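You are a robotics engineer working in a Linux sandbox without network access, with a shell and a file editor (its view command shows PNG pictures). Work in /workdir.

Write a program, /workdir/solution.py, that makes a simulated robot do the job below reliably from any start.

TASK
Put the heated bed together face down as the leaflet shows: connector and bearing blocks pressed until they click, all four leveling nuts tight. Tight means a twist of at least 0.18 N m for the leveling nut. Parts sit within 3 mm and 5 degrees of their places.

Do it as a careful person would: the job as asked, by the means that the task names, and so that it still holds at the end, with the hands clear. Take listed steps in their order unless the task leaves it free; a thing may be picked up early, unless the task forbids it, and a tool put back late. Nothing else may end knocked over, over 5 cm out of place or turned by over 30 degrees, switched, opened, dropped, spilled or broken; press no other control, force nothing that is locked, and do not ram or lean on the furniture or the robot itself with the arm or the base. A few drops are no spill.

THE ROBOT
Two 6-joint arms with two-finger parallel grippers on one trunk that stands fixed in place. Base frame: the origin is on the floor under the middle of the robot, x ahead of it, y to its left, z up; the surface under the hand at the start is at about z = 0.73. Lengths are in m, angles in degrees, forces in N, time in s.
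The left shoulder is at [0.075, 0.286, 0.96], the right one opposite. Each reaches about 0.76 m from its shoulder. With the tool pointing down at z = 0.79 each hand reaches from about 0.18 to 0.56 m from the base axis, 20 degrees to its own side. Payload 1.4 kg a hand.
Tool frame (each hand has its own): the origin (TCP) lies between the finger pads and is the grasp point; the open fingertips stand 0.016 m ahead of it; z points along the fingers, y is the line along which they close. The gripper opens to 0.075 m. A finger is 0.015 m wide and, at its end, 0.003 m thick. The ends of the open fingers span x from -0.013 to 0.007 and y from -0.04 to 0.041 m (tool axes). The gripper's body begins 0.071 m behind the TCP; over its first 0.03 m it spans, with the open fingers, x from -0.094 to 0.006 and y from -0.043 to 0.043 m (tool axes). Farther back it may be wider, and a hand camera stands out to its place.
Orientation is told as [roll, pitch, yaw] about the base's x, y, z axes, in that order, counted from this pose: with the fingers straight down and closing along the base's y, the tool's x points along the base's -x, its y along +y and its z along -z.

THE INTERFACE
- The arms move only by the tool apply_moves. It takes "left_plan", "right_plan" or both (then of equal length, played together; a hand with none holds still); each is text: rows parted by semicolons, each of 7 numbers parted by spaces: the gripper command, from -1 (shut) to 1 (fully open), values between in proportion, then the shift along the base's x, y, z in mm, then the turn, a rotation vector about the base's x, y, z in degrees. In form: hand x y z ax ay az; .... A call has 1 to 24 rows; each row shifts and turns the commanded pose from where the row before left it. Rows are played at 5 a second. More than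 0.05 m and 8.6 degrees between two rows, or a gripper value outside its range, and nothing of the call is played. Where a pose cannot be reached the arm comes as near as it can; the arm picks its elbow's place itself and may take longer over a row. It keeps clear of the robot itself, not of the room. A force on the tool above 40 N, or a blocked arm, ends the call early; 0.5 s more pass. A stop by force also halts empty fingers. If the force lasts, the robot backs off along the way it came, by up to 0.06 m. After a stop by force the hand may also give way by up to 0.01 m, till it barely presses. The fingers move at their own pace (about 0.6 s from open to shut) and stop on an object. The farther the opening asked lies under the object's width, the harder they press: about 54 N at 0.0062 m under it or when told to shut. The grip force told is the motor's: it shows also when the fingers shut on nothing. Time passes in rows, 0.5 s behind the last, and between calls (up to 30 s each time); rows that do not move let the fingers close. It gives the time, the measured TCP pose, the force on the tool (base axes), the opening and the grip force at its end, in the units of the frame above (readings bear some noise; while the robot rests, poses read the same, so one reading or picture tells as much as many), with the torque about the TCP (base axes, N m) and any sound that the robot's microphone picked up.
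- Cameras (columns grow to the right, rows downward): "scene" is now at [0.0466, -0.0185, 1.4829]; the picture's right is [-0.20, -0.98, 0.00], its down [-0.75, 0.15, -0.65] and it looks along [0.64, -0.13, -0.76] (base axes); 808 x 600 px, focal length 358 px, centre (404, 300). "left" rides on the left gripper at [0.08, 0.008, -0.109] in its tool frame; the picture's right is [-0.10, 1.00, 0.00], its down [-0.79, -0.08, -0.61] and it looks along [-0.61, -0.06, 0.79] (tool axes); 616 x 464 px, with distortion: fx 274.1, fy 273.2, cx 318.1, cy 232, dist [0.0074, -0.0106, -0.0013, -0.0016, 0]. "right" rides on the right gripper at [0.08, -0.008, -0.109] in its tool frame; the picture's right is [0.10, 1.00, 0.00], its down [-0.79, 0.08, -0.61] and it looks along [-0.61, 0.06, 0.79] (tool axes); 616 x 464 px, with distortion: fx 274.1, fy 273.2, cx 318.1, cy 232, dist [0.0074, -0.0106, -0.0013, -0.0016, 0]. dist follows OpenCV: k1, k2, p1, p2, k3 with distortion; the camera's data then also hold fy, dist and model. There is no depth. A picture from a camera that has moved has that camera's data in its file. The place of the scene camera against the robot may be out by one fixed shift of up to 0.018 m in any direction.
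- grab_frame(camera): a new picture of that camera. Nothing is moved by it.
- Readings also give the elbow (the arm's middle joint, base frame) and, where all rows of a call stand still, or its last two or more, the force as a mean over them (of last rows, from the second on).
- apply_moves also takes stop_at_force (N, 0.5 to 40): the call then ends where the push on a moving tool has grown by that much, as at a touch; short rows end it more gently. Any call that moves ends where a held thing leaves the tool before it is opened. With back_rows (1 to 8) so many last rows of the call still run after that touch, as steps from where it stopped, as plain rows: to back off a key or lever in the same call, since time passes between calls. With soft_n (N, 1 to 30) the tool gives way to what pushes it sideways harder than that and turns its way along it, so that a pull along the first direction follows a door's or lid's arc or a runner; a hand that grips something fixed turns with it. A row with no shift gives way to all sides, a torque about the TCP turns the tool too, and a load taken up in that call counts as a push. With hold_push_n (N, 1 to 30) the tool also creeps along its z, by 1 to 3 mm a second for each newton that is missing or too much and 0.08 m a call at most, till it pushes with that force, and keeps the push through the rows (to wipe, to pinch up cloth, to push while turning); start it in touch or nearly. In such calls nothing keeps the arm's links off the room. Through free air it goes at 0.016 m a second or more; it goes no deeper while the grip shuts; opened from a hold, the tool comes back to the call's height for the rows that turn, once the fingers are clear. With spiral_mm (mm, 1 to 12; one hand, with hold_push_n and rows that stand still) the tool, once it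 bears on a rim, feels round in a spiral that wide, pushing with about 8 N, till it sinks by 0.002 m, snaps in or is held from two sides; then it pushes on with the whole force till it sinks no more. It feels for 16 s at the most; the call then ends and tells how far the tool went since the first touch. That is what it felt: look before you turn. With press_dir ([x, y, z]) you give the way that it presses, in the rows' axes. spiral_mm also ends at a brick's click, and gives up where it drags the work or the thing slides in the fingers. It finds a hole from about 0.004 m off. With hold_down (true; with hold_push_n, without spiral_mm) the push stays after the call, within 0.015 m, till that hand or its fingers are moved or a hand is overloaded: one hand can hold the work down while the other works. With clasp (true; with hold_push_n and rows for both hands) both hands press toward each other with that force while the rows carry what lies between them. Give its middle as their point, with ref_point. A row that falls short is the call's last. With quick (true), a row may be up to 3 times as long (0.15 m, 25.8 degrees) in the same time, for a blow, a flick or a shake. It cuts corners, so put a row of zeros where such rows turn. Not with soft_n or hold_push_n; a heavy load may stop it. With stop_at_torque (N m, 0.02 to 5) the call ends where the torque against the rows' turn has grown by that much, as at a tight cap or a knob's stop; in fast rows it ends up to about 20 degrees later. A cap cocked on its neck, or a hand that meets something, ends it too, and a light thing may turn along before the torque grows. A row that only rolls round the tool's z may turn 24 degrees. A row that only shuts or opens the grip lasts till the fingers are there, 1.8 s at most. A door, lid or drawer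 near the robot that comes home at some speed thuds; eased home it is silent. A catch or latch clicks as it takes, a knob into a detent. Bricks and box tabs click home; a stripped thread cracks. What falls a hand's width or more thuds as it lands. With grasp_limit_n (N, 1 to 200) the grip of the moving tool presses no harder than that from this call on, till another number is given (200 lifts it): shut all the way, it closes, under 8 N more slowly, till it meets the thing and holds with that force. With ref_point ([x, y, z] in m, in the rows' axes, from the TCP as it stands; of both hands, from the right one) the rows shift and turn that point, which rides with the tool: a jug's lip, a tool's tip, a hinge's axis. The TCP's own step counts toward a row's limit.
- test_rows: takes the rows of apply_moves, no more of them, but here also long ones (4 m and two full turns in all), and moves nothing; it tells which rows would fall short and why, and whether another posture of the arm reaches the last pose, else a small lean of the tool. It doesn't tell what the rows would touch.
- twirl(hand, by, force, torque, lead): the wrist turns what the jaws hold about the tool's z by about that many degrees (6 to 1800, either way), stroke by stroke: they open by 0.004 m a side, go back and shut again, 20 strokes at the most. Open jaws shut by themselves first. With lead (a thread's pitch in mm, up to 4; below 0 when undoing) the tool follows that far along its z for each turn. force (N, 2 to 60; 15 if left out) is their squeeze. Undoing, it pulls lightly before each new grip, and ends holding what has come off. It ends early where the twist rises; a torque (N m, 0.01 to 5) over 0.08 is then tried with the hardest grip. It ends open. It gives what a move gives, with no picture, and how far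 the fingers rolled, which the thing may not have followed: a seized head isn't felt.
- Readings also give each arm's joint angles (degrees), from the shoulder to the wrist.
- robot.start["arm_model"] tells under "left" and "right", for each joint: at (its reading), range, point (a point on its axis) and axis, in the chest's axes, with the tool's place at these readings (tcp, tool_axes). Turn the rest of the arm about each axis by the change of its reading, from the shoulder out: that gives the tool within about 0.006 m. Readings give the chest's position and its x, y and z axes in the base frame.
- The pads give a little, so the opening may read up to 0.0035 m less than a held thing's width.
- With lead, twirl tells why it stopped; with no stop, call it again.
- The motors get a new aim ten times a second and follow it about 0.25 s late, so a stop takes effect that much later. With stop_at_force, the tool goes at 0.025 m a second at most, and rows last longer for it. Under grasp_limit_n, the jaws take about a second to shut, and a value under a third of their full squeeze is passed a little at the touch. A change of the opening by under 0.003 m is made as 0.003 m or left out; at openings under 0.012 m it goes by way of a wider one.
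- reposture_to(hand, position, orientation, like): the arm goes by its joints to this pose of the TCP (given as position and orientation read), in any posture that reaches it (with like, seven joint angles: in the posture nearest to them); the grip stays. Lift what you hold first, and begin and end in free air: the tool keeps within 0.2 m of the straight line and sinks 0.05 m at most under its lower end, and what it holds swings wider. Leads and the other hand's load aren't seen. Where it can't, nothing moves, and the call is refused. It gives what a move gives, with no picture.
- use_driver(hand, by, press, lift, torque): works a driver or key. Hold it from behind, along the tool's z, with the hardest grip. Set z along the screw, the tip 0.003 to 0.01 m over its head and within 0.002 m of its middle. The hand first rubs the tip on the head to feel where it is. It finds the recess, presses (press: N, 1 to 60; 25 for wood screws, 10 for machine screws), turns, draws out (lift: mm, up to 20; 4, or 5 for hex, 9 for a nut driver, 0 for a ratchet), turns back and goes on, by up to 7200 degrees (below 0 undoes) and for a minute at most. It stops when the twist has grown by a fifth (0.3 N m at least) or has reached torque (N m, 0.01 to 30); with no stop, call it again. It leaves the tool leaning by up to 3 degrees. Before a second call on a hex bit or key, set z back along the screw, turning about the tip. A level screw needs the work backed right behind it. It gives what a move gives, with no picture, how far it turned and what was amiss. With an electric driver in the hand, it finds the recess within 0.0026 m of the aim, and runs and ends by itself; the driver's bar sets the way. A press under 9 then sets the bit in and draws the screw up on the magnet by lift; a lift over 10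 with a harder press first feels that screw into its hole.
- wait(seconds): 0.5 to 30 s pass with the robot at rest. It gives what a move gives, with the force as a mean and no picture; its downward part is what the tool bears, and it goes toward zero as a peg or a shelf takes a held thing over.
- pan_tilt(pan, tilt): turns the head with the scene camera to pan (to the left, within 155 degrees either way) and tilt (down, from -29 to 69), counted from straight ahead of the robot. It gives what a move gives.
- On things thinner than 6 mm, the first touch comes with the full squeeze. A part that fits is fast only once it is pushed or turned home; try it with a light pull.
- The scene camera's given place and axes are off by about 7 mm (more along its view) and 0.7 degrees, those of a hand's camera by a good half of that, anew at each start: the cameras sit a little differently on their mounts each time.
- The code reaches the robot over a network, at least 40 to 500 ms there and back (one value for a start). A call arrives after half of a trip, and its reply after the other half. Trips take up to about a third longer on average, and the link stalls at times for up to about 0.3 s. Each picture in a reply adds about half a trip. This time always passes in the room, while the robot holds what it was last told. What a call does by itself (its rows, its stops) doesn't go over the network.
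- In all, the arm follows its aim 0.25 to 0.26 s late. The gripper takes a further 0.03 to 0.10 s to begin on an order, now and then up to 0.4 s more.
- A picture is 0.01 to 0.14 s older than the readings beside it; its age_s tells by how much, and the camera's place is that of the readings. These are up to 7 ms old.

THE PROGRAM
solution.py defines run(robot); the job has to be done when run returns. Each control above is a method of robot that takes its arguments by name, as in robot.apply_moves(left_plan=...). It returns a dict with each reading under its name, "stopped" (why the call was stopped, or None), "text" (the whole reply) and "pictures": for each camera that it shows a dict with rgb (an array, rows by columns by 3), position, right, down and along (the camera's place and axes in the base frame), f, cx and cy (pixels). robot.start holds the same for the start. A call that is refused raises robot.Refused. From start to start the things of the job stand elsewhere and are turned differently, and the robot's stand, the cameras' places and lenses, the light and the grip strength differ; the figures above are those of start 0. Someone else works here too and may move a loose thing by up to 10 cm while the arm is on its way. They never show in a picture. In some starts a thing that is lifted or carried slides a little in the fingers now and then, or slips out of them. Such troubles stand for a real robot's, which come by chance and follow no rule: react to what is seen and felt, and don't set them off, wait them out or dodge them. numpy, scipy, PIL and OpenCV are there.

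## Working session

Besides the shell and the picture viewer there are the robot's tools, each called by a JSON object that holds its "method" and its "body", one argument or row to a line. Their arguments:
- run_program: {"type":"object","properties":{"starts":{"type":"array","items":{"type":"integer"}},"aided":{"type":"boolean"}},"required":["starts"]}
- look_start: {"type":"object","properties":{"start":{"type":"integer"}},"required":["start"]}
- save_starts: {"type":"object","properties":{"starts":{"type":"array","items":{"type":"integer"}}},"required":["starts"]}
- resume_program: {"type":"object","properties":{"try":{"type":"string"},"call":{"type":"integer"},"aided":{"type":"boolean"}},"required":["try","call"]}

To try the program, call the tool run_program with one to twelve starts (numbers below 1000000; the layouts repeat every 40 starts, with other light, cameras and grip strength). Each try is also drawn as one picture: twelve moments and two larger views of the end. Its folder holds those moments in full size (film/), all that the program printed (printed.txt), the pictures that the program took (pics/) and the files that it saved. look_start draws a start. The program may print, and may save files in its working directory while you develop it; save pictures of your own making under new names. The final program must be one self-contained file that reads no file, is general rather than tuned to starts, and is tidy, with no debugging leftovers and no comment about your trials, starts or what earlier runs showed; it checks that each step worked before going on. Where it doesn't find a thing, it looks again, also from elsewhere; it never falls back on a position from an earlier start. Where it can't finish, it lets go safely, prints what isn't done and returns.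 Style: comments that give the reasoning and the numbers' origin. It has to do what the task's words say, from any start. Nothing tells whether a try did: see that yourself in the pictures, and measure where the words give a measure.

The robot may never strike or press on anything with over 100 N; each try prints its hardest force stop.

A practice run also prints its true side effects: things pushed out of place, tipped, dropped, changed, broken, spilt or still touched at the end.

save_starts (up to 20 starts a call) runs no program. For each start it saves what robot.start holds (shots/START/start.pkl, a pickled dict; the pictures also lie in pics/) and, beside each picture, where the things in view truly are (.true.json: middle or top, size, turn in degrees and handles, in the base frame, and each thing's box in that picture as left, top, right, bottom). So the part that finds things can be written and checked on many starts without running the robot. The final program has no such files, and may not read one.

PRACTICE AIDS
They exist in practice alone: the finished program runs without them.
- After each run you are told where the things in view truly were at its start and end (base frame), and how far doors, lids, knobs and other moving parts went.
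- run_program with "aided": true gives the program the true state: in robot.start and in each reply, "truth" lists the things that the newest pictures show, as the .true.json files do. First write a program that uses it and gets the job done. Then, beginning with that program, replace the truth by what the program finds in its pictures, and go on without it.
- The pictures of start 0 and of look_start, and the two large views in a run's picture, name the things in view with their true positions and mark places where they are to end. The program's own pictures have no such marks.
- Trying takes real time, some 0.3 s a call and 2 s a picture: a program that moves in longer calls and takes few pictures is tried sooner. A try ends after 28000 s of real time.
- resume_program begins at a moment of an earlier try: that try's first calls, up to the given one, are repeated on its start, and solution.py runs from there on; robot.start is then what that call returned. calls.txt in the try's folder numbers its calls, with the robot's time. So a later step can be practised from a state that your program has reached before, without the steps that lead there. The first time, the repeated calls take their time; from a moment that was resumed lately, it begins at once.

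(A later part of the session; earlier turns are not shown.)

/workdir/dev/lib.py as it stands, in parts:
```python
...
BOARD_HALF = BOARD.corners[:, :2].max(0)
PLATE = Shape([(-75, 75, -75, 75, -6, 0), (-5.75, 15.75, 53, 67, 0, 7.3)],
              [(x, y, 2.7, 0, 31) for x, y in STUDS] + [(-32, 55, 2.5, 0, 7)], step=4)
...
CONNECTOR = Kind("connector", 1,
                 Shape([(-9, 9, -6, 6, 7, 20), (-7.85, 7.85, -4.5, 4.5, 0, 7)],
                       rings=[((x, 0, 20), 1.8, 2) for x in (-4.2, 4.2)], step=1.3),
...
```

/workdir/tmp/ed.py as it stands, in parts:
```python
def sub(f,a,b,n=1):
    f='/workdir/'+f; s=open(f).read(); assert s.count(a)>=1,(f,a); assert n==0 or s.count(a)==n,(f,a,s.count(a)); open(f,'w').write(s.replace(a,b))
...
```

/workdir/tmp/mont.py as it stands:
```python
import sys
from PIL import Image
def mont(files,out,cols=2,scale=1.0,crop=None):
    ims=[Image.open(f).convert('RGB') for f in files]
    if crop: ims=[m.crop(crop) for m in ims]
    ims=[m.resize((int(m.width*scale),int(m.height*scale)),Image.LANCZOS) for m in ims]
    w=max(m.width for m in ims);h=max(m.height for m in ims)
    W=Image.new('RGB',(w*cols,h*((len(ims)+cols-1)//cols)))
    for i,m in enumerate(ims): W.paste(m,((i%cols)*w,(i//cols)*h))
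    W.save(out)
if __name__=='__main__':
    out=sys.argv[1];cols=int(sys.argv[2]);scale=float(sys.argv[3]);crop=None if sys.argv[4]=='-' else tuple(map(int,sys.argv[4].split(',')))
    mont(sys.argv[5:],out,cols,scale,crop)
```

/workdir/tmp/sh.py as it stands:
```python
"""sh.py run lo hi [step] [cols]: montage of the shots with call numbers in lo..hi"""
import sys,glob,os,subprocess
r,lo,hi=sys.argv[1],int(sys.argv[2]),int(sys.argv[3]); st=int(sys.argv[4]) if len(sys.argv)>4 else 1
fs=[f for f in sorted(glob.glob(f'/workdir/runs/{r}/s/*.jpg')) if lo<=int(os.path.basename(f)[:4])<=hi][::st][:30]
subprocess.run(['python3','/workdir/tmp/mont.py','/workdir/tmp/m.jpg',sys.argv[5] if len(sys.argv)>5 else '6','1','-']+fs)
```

View /workdir/tmp/m.jpg

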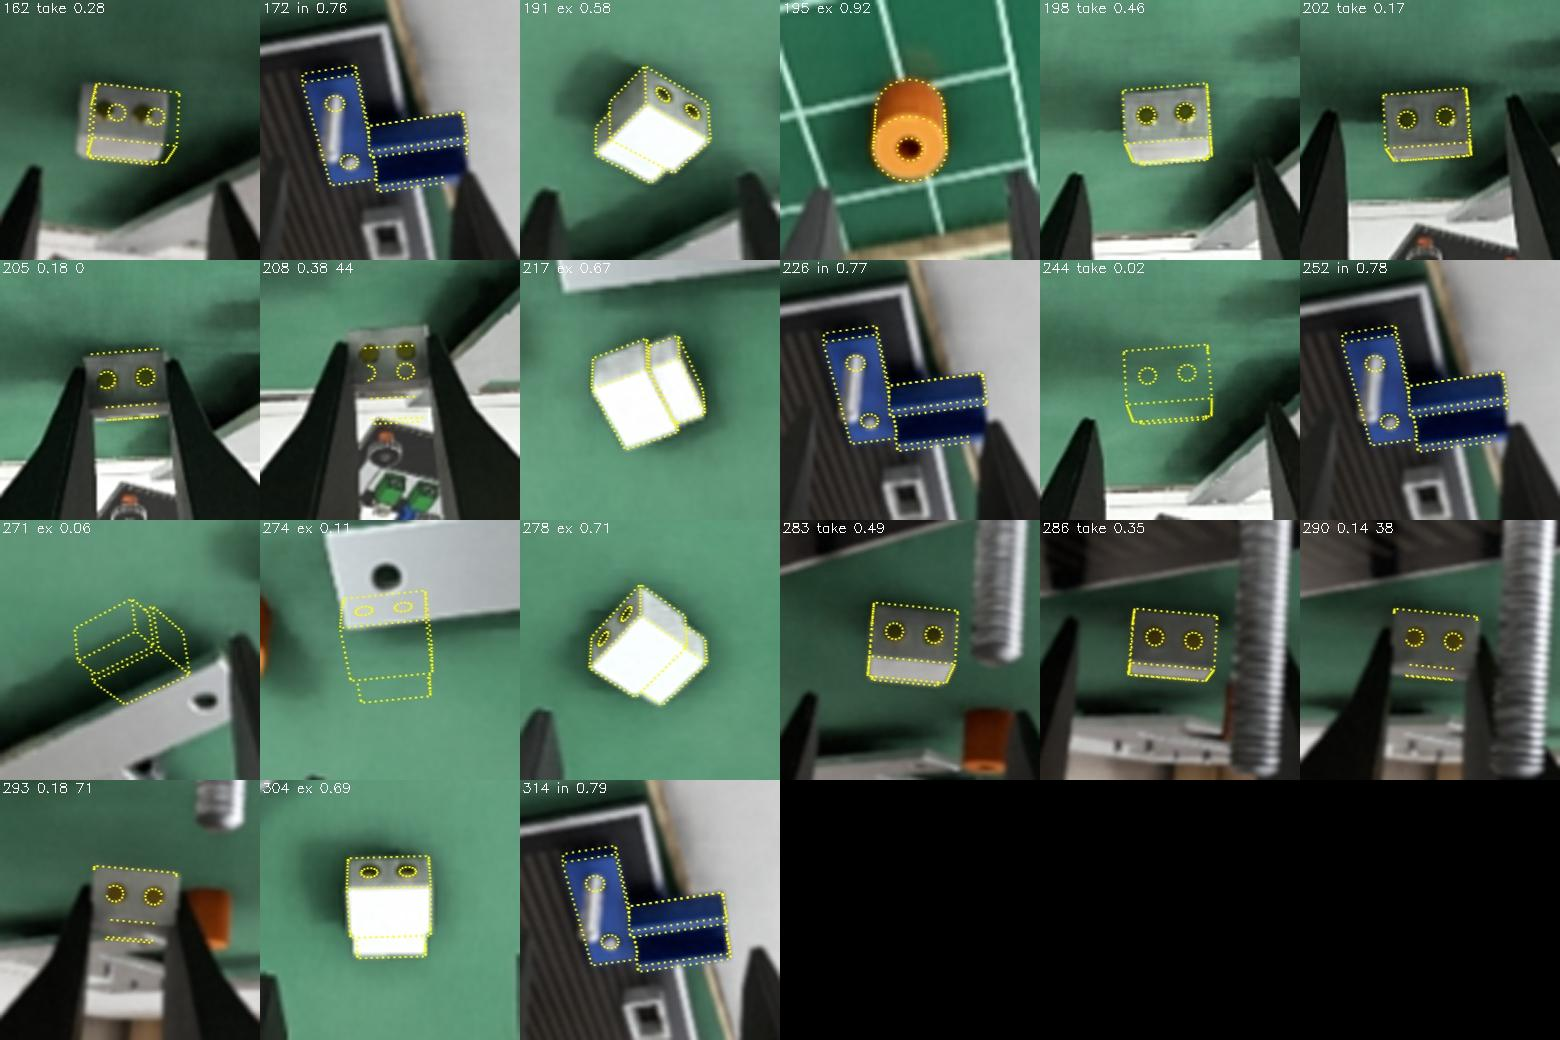

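```bash
cd /workdir; sed -n '/SAVED c01_198/,/SAVED c01_595/p' runs/025_start39/log.txt | cut -c1-210 | head -75; python3 tmp/sh.py 025_start39 240 480 1 6
```

```text
SAVED c01_198 call 198 cpu 22.4
===== 369.4 connector  cost 8.72 left from [385.8 246.9 747.5] 90.23 to [ 347.1 -200.1  742.5] 6.0 tilts 36.23 48.0 [ -0.  -13.4  21.9] 18.0 [-61.  51.  93. -12.  -1.  -1.]
  take connector 0.91 [ 1.4 -2.2  0.4 -1.4 -0.2 -1.3] 0 open 46.0 room 13.0 gap [  5.9  -2.8 -11.1  -1.5  -1.4  -1.7] #202 TRUE-mine [-0.3 -3.   0.4] tilt 90 yaw -1
  take connector 0.9 [ 0.   0.2  0.1 -0.7 -0.2 -0.1] 0 open 46.0 room 13.0 gap [ 1.3  0.3  0.8  0.3 -0.2 -0.3] #207 TRUE-mine [-0.3 -2.3  0.4] tilt 90 yaw -1
  shut 17.0 18.0 29.9
   look 0.57 0  moved [-0.4  0.7  1.   1.   2.1  2.3] #210 TRUE-mine [-0.6 -2.4 -0.3] tilt 90 yaw -1
   slid? 0.3 0.46 [-0.8  1.1  1.1  4.7  2.5  0.7]
   look 0.46 0  moved [-1.5 -0.2  0.6  0.9  5.9  0.3] #214 TRUE-mine [ 0.4 -1.7  1.1] tilt 3 yaw -2
  set [-1.1  3.5 -0.7  5.9  4.9  1. ]
examine connector False 0.77 [ 347.3 -198.5  751.5] [ 345.8 -200.2  752.1] tilt 0.22 #225 TRUE-mine [ 0.9 -0.8 -0.1] tilt 0 yaw -2
===== 424.0 connector final cost 2.51 right from [ 345.8 -200.2  752.1] 0.22 to [490.5 -35.4 746. ] 0.0 tilts 11.78 12.0 [-2.8  0.  28.2] 12.0 [33. 67. 48. 60.  8. 53.]
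  take connector 0.81 [ 0.7 -0.5  0.1 -0.4 -0.3 -1.4] 79 open 40.0 room 12.8 gap [  1.4   0.8 -13.8  -0.3  -0.4  -1.2] #228 TRUE-mine [ 0.3 -0.5 -0.2] tilt 0 yaw -0
  take connector 0.66 [ 0.3 -0.2  0.   0.1  0.1  0.4] 68 open 40.0 room 12.8 gap [ 1.1 -0.3 -0.2 -0.3 -0.3  0.6] #231 TRUE-mine [ 0.1 -0.3 -0.3] tilt 0 yaw -0
  shut 11.2 12.0 32.9
   look 0.61 71  moved [ 0.1 -0.3  0.  -0.3 -0.4  0.1] #235 TRUE-mine [ 0.2 -0.4 -0.4] tilt 1 yaw -1
   look 0.58 103  moved [-0.1  0.  -0.1  0.2  0.4 -0. ] #238 TRUE-mine [ 0.1 -0.8 -0.5] tilt 1 yaw -0
   look 0.6 87  moved [-0.  -0.  -0.1 -0.2  0.1  0.1] #241 TRUE-mine [-0.1 -0.4  0.2] tilt 1 yaw 0
   look 0.58 131  moved [-0.   0.2 -0.   0.5  0.   0. ] #245 TRUE-mine [-0.5  0.3  0.2] tilt 2 yaw -0
   look 0.6 90  moved [ 0.  -0.2  0.  -0.  -0.   0. ] #249 TRUE-mine [-0.3 -0.5  0. ] tilt 1 yaw -1
   look 0.63 128  moved [-0.1  0.1 -0.   0.5  0.3 -0.1] #251 TRUE-mine [-0.4  0.4 -0.1] tilt 2 yaw 0
  try [0. 0.] looks 4 miss [-1.1  0.1  0.   1.4 -0.2 -0.5] height 4.84
   look 0.55 128 S moved [ 0.2  0.1  0.2  0.5 -0.8 -0.1] #255 TRUE-mine [-0.1  0.9 -0.5] tilt 2 yaw -0
  at [-0.3 -0.1  8.5  1.9 -1.4 -1.7] read [-0.5  0.5  7.7] [-3.1, -1.5, 3.5]
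   depth fix 1.75 [ 0.1  1.2 -1.2]
   look 0.61 134  moved [-0.2 -0.  -0.3  0.1  0.9 -0.3] #257 TRUE-mine [-1.  -1.4  1. ] tilt 2 yaw 1
   look 0.61 134  moved [-0.1 -0.1  0.  -0.1  0.2  0.2] #266 TRUE-mine [-0.4 -0.4  0.8] tilt 2 yaw -0
   look 0.63 135  moved [-0.   0.  -0.1  0.   0.1 -0.3] #275 TRUE-mine [ 0.2 -1.1  0.8] tilt 2 yaw -0
   look 0.59 135  moved [-0.   0.   0.   0.4  0.   0.1] #284 TRUE-mine [-0.2 -1.1  0.6] tilt 2 yaw -0
  try [0. 0.] looks 4 miss [0.3 0.7 0.  3.1 0.1 0. ] height 5.07
   look 0.53 129 S moved [ 0.2  0.1  0.1  0.2 -0.8 -0.2] #288 TRUE-mine [-0.4 -0.6 -0.1] tilt 2 yaw 0
  at [ 1.1 -0.   7.2  3.2 -0.8 -1.4] read [1.1 0.3 6. ] [-3.7, -1.9, 3.9]
   look 0.6 137  moved [-0.2  0.  -0.2  0.   0.6 -0.3] #290 TRUE-mine [-0.8 -0.9  0.8] tilt 3 yaw 0
   look 0.65 135  moved [-0.1 -0.1 -0.  -0.   0.3  0. ] #299 TRUE-mine [-0.4 -0.8  0.8] tilt 2 yaw 1
   look 0.61 135  moved [-0.  -0.2  0.1 -0.4 -0.   0.3] #308 TRUE-mine [ 0.2 -0.3  0.4] tilt 2 yaw 0
   look 0.62 135  moved [ 0.   0.1 -0.1 -0.  -0.1 -0.1] #317 TRUE-mine [ 0.2 -0.5  1.1] tilt 2 yaw -0
  try [0.7 0. ] looks 4 miss [-0.8 -0.3  0.   3.5  0.5 -0. ] height 3.63
   look 0.57 132 S moved [ 0.3  0.1  0.3  0.1 -1.3 -0.1] #321 TRUE-mine [-0.4 -1.   0.6] tilt 3 yaw 0
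  at [ 0.5 -0.1  7.4  3.6 -0.9 -1.4] read [-0.2  0.8  6.1] [-1.6, -1.1, 3.4]
   look 0.56 133  moved [ 0.   0.   0.  -0.  -0.1 -0.1] #323 TRUE-mine [-0.4 -1.   0.5] tilt 3 yaw 1
   look 0.6 135  moved [-0.3 -0.  -0.3 -0.   1.1  0.1] #332 TRUE-mine [ 0.1 -0.9  0.5] tilt 3 yaw 1
   look 0.58 134  moved [-0.   0.  -0.1  0.2  0.2 -0.1] #341 TRUE-mine [-0.2 -0.2  0.4] tilt 3 yaw 1
   look 0.59 134  moved [-0.  -0.2 -0.  -0.4  0.1  0.3] #350 TRUE-mine [-0.3 -1.   1.1] tilt 3 yaw 1
  try [-0.7  0. ] looks 4 miss [-0.8 -0.1  0.   3.6  1.1 -0.7] height 2.65
   look 0.57 133 S moved [ 0.3  0.1  0.4  0.2 -1.  -0.1] #354 TRUE-mine [-0.3 -1.2  0.4] tilt 3 yaw 1
  at [-0.5  0.1  7.6  3.9 -0.2 -1.7] read [-1.   0.5  6.4] [-2.9, -1.7, 2.6]
   look 0.59 134  moved [ 0.1  0.1  0.1 -0.3 -0.5  0.1] #356 TRUE-mine [-0.2 -1.2  0.6] tilt 3 yaw 0
   look 0.6 134  moved [-0.3 -0.  -0.2  0.   1.   0.1] #365 TRUE-mine [ 0.1 -0.7  1.1] tilt 3 yaw 1
   look 0.58 134  moved [-0.1 -0.  -0.1  0.2  0.2 -0.2] #374 TRUE-mine [ 0.6 -1.   0.8] tilt 3 yaw 1
   look 0.59 134  moved [-0.  -0.  -0.1 -0.   0.1  0. ] #383 TRUE-mine [-0.1 -0.7  0.9] tilt 3 yaw 0
  try [0.3 0.6] looks 4 miss [ 0.  -0.3  0.   3.9  0.2  1. ] height 2.84
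   look 0.56 134 S moved [ 0.2  0.   0.1 -0.  -0.6  0. ] #387 TRUE-mine [ 0.5 -0.6  0.3] tilt 3 yaw 0
  at [ 1.  -0.1  7.7  3.8 -0.7 -0.3] read [1.3 0.7 6.6] [-1.7, -1.0, 3.8]
   look 0.56 134  moved [ 0.1  0.   0.1  0.1 -0.2 -0.1] #389 TRUE-mine [ 0.5 -0.7  0.2] tilt 3 yaw 1
   look 0.62 132  moved [-0.2 -0.2 -0.2 -0.3  0.7  0.4] #398 TRUE-mine [-0.1 -0.8  1.1] tilt 2 yaw -0
   look 0.6 134  moved [-0.1 -0.  -0.1 -0.1  0.4  0.2] #407 TRUE-mine [ 0.3 -1.   0.7] tilt 2 yaw 0
   look 0.59 135  moved [ 0.   0.2  0.1  0.2 -0.  -0.4] #416 TRUE-mine [ 0.5 -0.9  0.7] tilt 3 yaw 0
  try [ 0.3 -0.6] looks 4 miss [0.4 1.1 0.  3.8 0.3 0.7] height 2.02
   look 0.56 133 S moved [ 0.2  0.   0.1  0.  -0.6 -0.1] #420 TRUE-mine [ 0.5 -0.9  0.2] tilt 3 yaw 0
  at [ 1.3 -0.2  7.8  3.7 -0.6 -0.4] read [1.8 0.8 6.9] [-2.3, -1.1, 2.9]
   look 0.56 135  moved [ 0.   0.   0.  -0.1 -0.   0.1] #422 TRUE-mine [ 0.5 -0.9  0.3] tilt 3 yaw 0
   look 0.6 135  moved [-0.1 -0.  -0.1  0.1  0.4 -0.1] #431 TRUE-mine [ 0.1 -0.7  0.8] tilt 3 yaw 0
   look 0.57 135  moved [ 0.1  0.   0.  -0.  -0.2  0.1] #440 TRUE-mine [ 0.7 -1.   0.1] tilt 3 yaw -0
   look 0.55 135  moved [ 0.2 -0.   0.2  0.  -0.9 -0.2] #449 TRUE-mine [-0.2 -1.1 -0. ] tilt 3 yaw 0
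  try [-0.3  0.6] looks 4 miss [-0.5  0.2  0.   3.5 -0.8  0.7] height 1.72
   look 0.57 134 S moved [ 0.1 -0.   0.  -0.1 -0.5  0. ] #453 TRUE-mine [ 0.7 -0.5  0.3] tilt 3 yaw 1
  at [ 0.1  0.   7.7  3.3 -1.4 -0.5] read [0.1 0.4 7.3] [-0.6, 0.2, 3.0]
   look 0.57 133  moved [-0.1  0.  -0.1  0.   0.2 -0.1] #455 TRUE-mine [-0.2 -0.5  0.7] tilt 3 yaw 0
   look 0.61 134  moved [-0.3 -0.3 -0.2 -0.4  1.2  0.1] #464 TRUE-mine [ 0.5 -0.7  1. ] tilt 2 yaw 1
   look 0.59 134  moved [-0.1  0.2 -0.1  0.2  0.4  0. ] #473 TRUE-mine [ 0.1 -1.1  1.1] tilt 2 yaw 1
   look 0.6 132  moved [-0.  -0.2  0.  -0.3  0.   0.2] #482 TRUE-mine [ 0.5 -0.5  1.2] tilt 2 yaw -0
  try [-0.3 -0.6] looks 4 miss [-0.6 -0.9  0.   2.5  0.7  1.1] height 2.55
   look 0.58 133 S moved [ 0.3  0.2  0.3  0.2 -1.2 -0.3] #486 TRUE-mine [-0.3 -0.9  1.1] tilt 2 yaw 1
  at [ 0.3 -0.1  7.9  3.  -0.5 -0.2] read [-1.9  0.2  6.8] [-2.6, -1.2, 3.7]
   look 0.57 133  moved [ 0.1  0.  -0.1  0.1 -0.3 -0.1] #488 TRUE-mine [-0.2 -0.8  0.9] tilt 2 yaw 1
   look 0.62 133  moved [-0.3 -0.1 -0.2  0.   1.1  0.1] #497 TRUE-mine [-0.5 -1.   0.3] tilt 2 yaw 0
```

View /workdir/tmp/m.jpg

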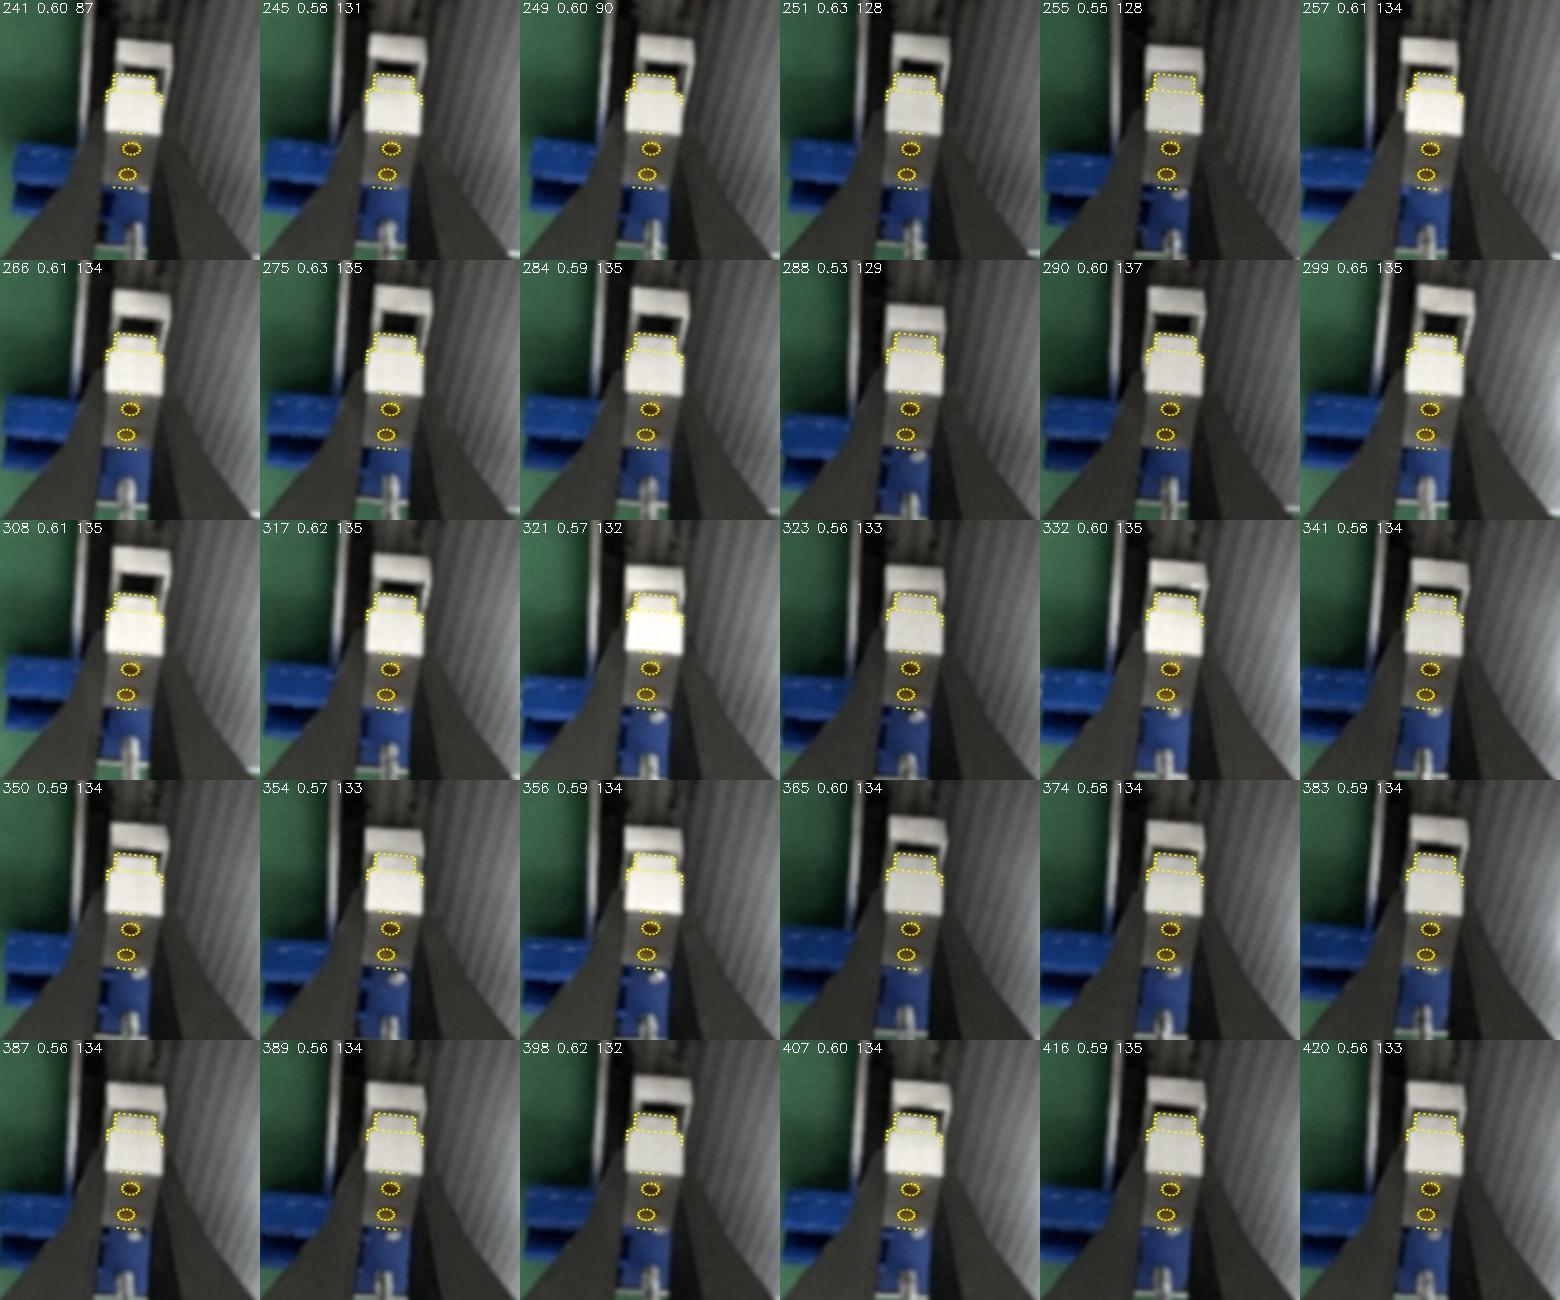

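```bash
cd /workdir; sed -n '/SAVED c00/,/TROUBLE/p' runs/025_start33/log.txt | grep -v "   look" | cut -c1-230 | head -45; sed -n 63,72p runs/025_start8/log.txt | cut -c1-250; grep -n "TROUBLE\|TEXT" runs/025_start{33,39}/log.txt | cut -c1-250; python3 tmp/sh.py 025_start33 125 300 1 6
```

```text
SAVED c00_153 call 153 cpu 26.34
===== 335.0 strain relief final cost 2.78 left from [400.  190.2 747.7] 0.09 to [380.2  45.6 748. ] 0.0 tilts 12.05 12.0 [22.  25.4 19.2] 16.9 [-36.  41.  98.  31. -10. -49.]
  take strain relief 0.75 [-0.2  0.3 -0.2 -0.2  1.5  0.5] 0 open 44.9 room 7.0 gap [  1.3  -0.1 -13.9  -0.2   1.4   0.5] #157 TRUE-mine [ 1.  -0.7  0. ] tilt 0 yaw -2
  take strain relief 0.7 [0.2 0.8 0.  0.2 0.3 0. ] 0 open 44.9 room 7.0 gap [-0.4  1.1  0.4  0.2  1.6 -0. ] #162 TRUE-mine [ 0.8 -1.5 -0.1] tilt 0 yaw -2
  shut 17.4 16.9 31.1
  try [0. 0.] looks 2 miss [-0.7  0.1  0.   1.1 -0.4  0.4] height 4.72
  at [-0.8 -0.9 27.9  1.  -1.8 -0. ] read [-1.  -1.4 26.4] [-0.7, 2.4, 6.2]
   depth fix -3.08 [0.4 2.2 2.1]
  try [0. 0.] looks 2 miss [ 0.6 -0.3  0.   0.8 -2.2  0. ] height 4.42
  at [-0.4 -0.6 20.6 -0.6 -2.4 -0.4] read [ 0.1 -1.7 19.7] [-0.6, 0.4, 2.4]
  try [0. 0.] looks 2 miss [-1.4 -2.3  0.  -0.8  0.4 -0.5] height 3.5
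  at [-1.7 -1.   2.8 -0.8  0.4 -1.5] read [-1.4 -1.7  1.5] [-1.4, 1.2, 4.6]
  at [-1.7 -1.   3.1 -1.   0.1 -1.3] read [-1.2 -1.2  1.4] [-1.4, 1.7, 5.8]
  at [-1.7 -0.9  3.2 -1.1 -0.1 -1.4] read [-1.2 -1.3  1.4] [-2.2, 0.9, 6.6]
  at [-1.8 -0.9  3.1 -1.   0.1 -1.5] read [-1.2 -1.2  1.5] [-1.2, 1.4, 6.1]
  at [-1.9 -0.8  3.  -0.9  0.2 -1.6] read [-1.1 -1.1  1.5] [-2.2, 1.8, 6.9]
  try [0. 0.] looks 1 miss [-2.1 -2.1  0.  -2.2  0.6 -0.9] height 3.5
  at [-2.  -1.1  3.5 -1.7 -0.1 -1.2] read [-2.3 -1.8  2.1] [-1.6, 0.7, 4.5]
  at [-2.  -1.1  3.5 -1.5 -0.4 -1.4] read [-2.2 -1.3  2. ] [-1.5, 0.9, 5.9]
  at [-1.9 -1.1  3.4 -1.2 -0.5 -1.4] read [-2.  -0.9  1.9] [0.7, 0.0, 6.3]
  at [-2.  -0.9  3.3 -1.  -0.3 -1.4] read [-2.  -0.9  1.8] [-1.6, 0.4, 6.9]
  at [-1.9 -0.8  3.2 -1.  -0.1 -1.4] read [-2.  -0.8  1.8] [-0.7, 0.2, 6.4]
  try [0. 0.] looks 1 miss [-2.4 -2.1  0.  -1.8  0.4 -0.9] height 2.45
  at [-1.9 -1.   3.3 -1.4 -0.2 -1.9] read [-2.3 -1.4  2.2] [-0.3, -0.1, 4.3]
  at [-1.9 -1.   3.6 -1.4 -0.6 -2.1] read [-2.  -0.6  1.7] [-1.0, 0.8, 6.5]
  at [-1.9 -1.1  3.7 -1.5 -0.6 -2. ] read [-2.  -0.6  1.7] [-2.7, 1.7, 5.7]
  at [-1.9 -1.   3.6 -1.6 -0.5 -2. ] read [-1.9 -0.5  1.6] [-1.4, 1.5, 7.6]
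  at [-2.  -1.   3.5 -1.3 -0.7 -2.2] read [-1.9 -0.4  1.6] [-1.4, 0.6, 6.3]
  try [-0.  0.] looks 2 miss [-1.8 -1.7  0.  -2.1  0.2 -0.3] height 2.98
  at [-1.4  0.3  4.  -2.  -0.8  0.3] read [-1.8 -0.9  3.5] [0.2, 1.1, 5.1]
  at [-1.2  0.5  3.8 -2.  -0.5  1. ] read [-1.4 -0.4  2.8] [-1.4, 1.4, 7.2]
  at [-1.2  0.5  3.9 -2.1 -0.6  1.1] read [-1.3 -0.3  2.9] [-1.0, 1.8, 6.9]
  at [-1.2  0.5  3.9 -2.2 -0.7  0.9] read [-1.3 -0.1  2.9] [-1.6, 2.9, 7.1]
  at [-1.2  0.5  3.9 -2.1 -0.7  0.9] read [-1.3 -0.2  2.9] [-1.4, 0.6, 7.0]
  try [0. 0.] looks 1 miss [-1.7 -1.   0.  -3.2 -0.7  0.6] height 2.39
  at [-1.5  0.4  4.4 -3.3 -0.5  0.3] read [-2.3 -0.8  2.8] [0.7, 1.2, 4.9]
  at [-1.4  0.4  4.5 -3.6 -0.7  0.3] read [-2.3 -0.5  1.7] [-1.3, 1.0, 7.0]
  at [-1.4  0.4  4.8 -4.3 -0.8  0.3] read [-2.3 -0.4  1.5] [-1.2, 1.2, 6.0]
  at [-1.5  0.3  4.9 -4.5 -1.   0.1] read [-2.3 -0.4  1.6] [-1.8, 1.4, 6.6]
  at [-1.4  0.3  5.1 -4.9 -1.1  0.3] read [-2.3 -0.4  1.6] [-2.4, 0.8, 7.6]
  try [ 0. -0.] looks 4 miss [-1.6 -1.3  0.  -5.4  1.5 -0.2] height 2.52
  at [-1.5  0.2  4.9 -5.1  0.7 -0. ] read [-1.7 -1.2  4.1] [-1.3, 0.9, 4.6]
   depth fix -2.89 [0.5 1.9 2.1]
  try [-0.  0.] looks 4 miss [-3.7 -2.1  0.  -6.9  2.6  0.1] height 3.16
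  at [-3.6 -0.3  7.4 -6.5  1.8 -0.2] read [-3.5 -1.7  6.3] [-1.1, 0.4, 5.4]
===== 370.2 connector  cost 8.27 left from [377.9 343.7 747. ] 89.85 to [379.3 -93.7 742.5] 6.0 tilts 35.85 48.0 [ -0.  -13.4  21.9] 18.0 [-48.  42. 115. -22. -11.  -7.]
  take connector 0.92 [-0.9 -0.7 -0.1 -0.7  0.6 -0.2] 0 open 46.0 room 13.99 gap [ -0.4   0.6 -14.5  -0.8   0.3   0. ] #224 TRUE-mine [ 1.6 -0.   1.2] tilt 90 yaw 0
  take connector 0.91 [ 0.2 -0.5  0.  -0.4  0.2 -0.2] 0 open 46.0 room 13.99 gap [-0.2 -0.4 -0.6 -1.2 -0.1  0.5] #227 TRUE-mine [1.4 0.5 1.2] tilt 90 yaw 0
  shut 17.2 18.0 35.5
   look 0.67 0  moved [-0.1 -0.  -0.1  1.4  0.7  0. ] #230 TRUE-mine [1.3 0.6 1.5] tilt 90 yaw 0
   slid? 0.38 0.44 [ 0.2 -0.3  0.3 -0.9 -1.6 -0.8]
   look 0.38 55  moved [-0.   0.1  0.7 -0.1  0.2 -0. ] #234 TRUE-mine [-0.8  0.1  0.5] tilt 6 yaw -2
TEXT #237 401.0 apply_moves ['stopped in row 3 (left hand): the force on the tool passed its limit at 40 N (the readings are from after the stop); the commanded pose is now the measured one']
  set [ 1.4  1.4 -0.4  1.9  1.6  0.2]
examine connector False 0.8 [381.5 -93.6 752. ] [379.5 -92.1 751.3] tilt 0.24 #245 TRUE-mine [-0.3 -0.5  0.7] tilt 0 yaw -1
runs/025_start33/log.txt:157:TROUBLE the strain relief does not go on 743.0 assemble do mount put_on start_on
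runs/025_start33/log.txt:232:TROUBLE the connector does not sit in the fingers as it should 1059.2 assemble do mount put_on start_on line_up look
runs/025_start39/log.txt:154:TROUBLE the connector does not go on 829.0 assemble do mount put_on start_on
runs/025_start39/log.txt:245:TEXT #841 1196.1 apply_moves ['stopped in row 3 (right hand): the arm was blocked; the commanded pose is now the measured one']
runs/025_start39/log.txt:262:TROUBLE the connector does not go on 1233.2 assemble do mount put_on start_on
```

View /workdir/tmp/m.jpg

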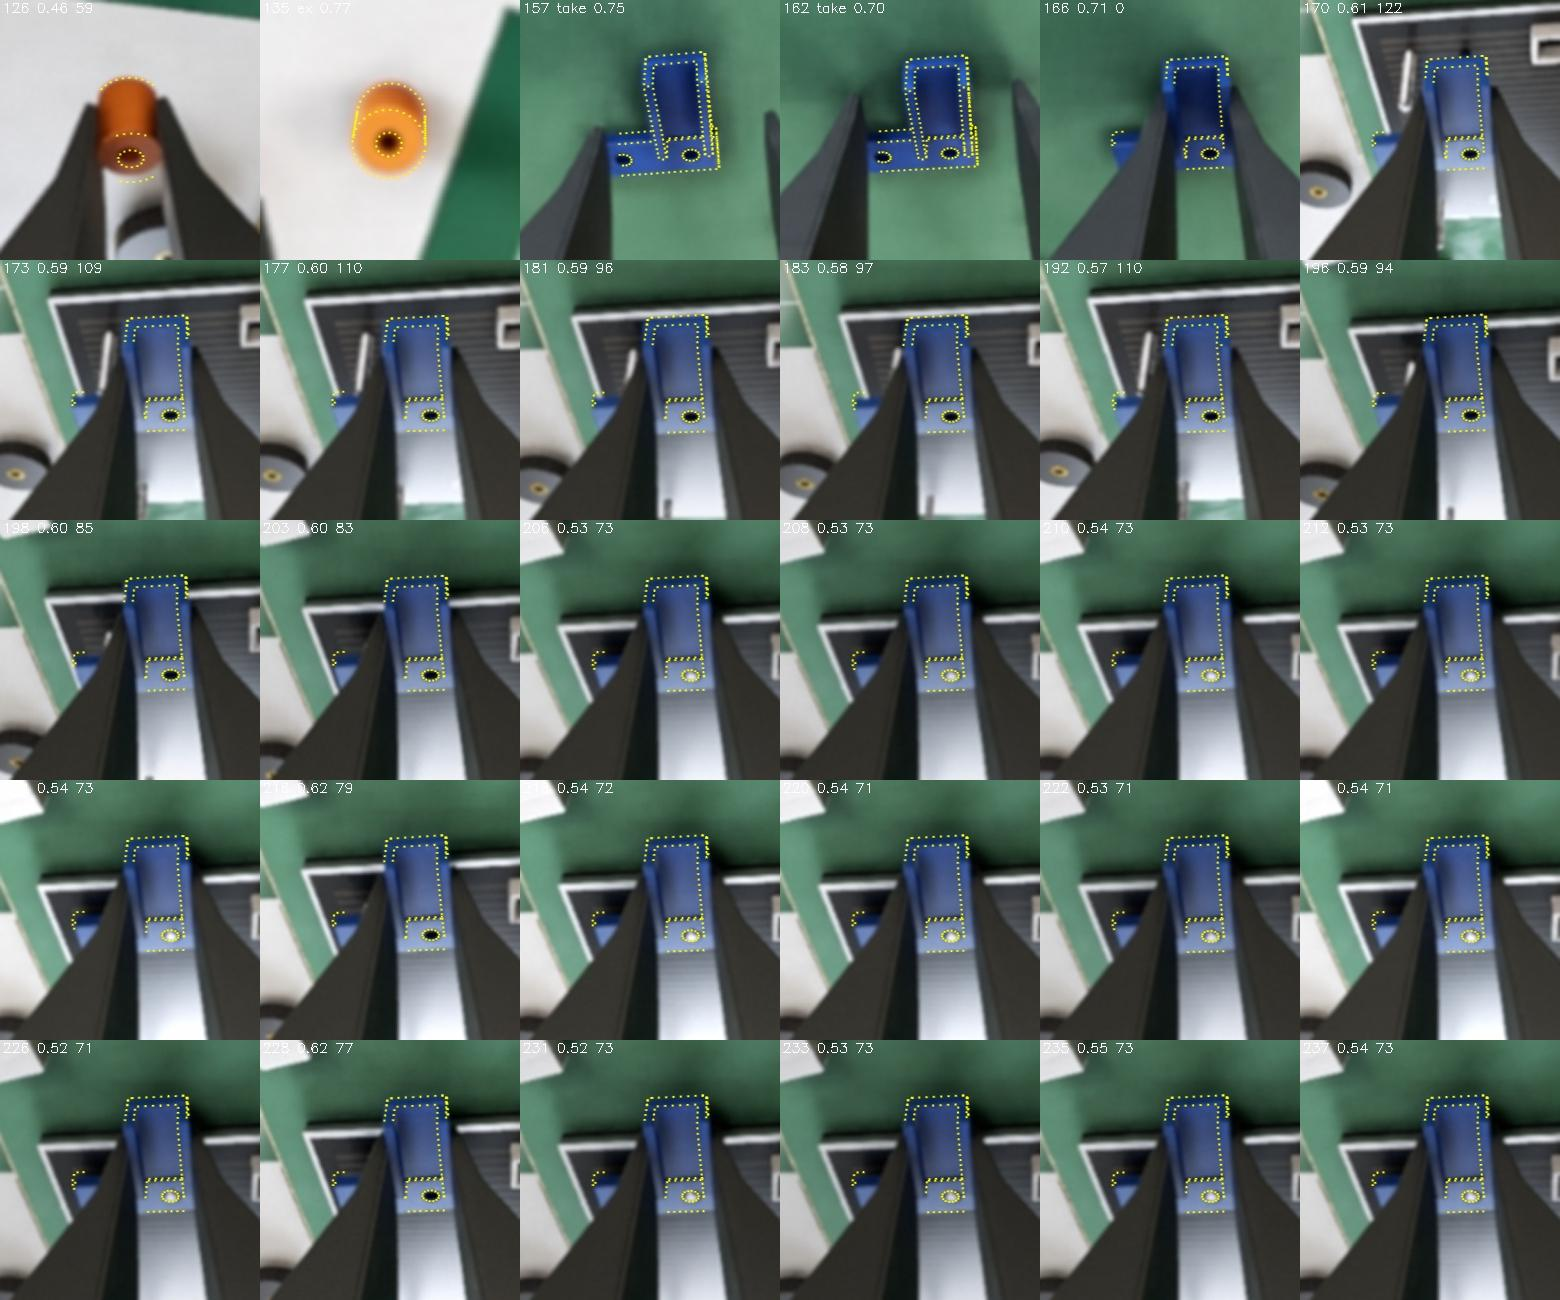

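```bash
cd /workdir; cat tmp/ed.py; python3 - <<'E'
import sys; sys.path.insert(0,'tmp')
from ed import *
sub('15_parts','(-5.75, 15.75, 53, 67, 0, 7.3)','(-5.4, 15.4, 53.1, 66.9, 0, 7)')
sub('15_parts','(-7.85, 7.85, -4.5, 4.5, 0, 7)','(-8, 8, -4.5, 4.5, 0, 7)')
E
git -C /workdir status 2>&1 | head -2
```

```text
def sub(f,a,b,n=1):
    f='/workdir/'+f; s=open(f).read(); assert s.count(a)>=1,(f,a); assert n==0 or s.count(a)==n,(f,a,s.count(a)); open(f,'w').write(s.replace(a,b))
def cut(f,a,b,new):
    f='/workdir/'+f; s=open(f).read(); assert s.count(a)==1,(f,a,s.count(a)); i=s.index(a); j=s.index(b,i+1) if b else len(s); open(f,'w').write(s[:i]+new+s[j:])
bash: line 179: git: command not foundTraceback (most recent call last):
  File "<stdin>", line 3, in <module>
  File "/workdir/tmp/ed.py", line 2, in sub
    f='/workdir/'+f; s=open(f).read(); assert s.count(a)>=1,(f,a); assert n==0 or s.count(a)==n,(f,a,s.count(a)); open(f,'w').write(s.replace(a,b))
                       ~~~~^^^
FileNotFoundError: [Errno 2] No such file or directory: '/workdir/15_parts'
```

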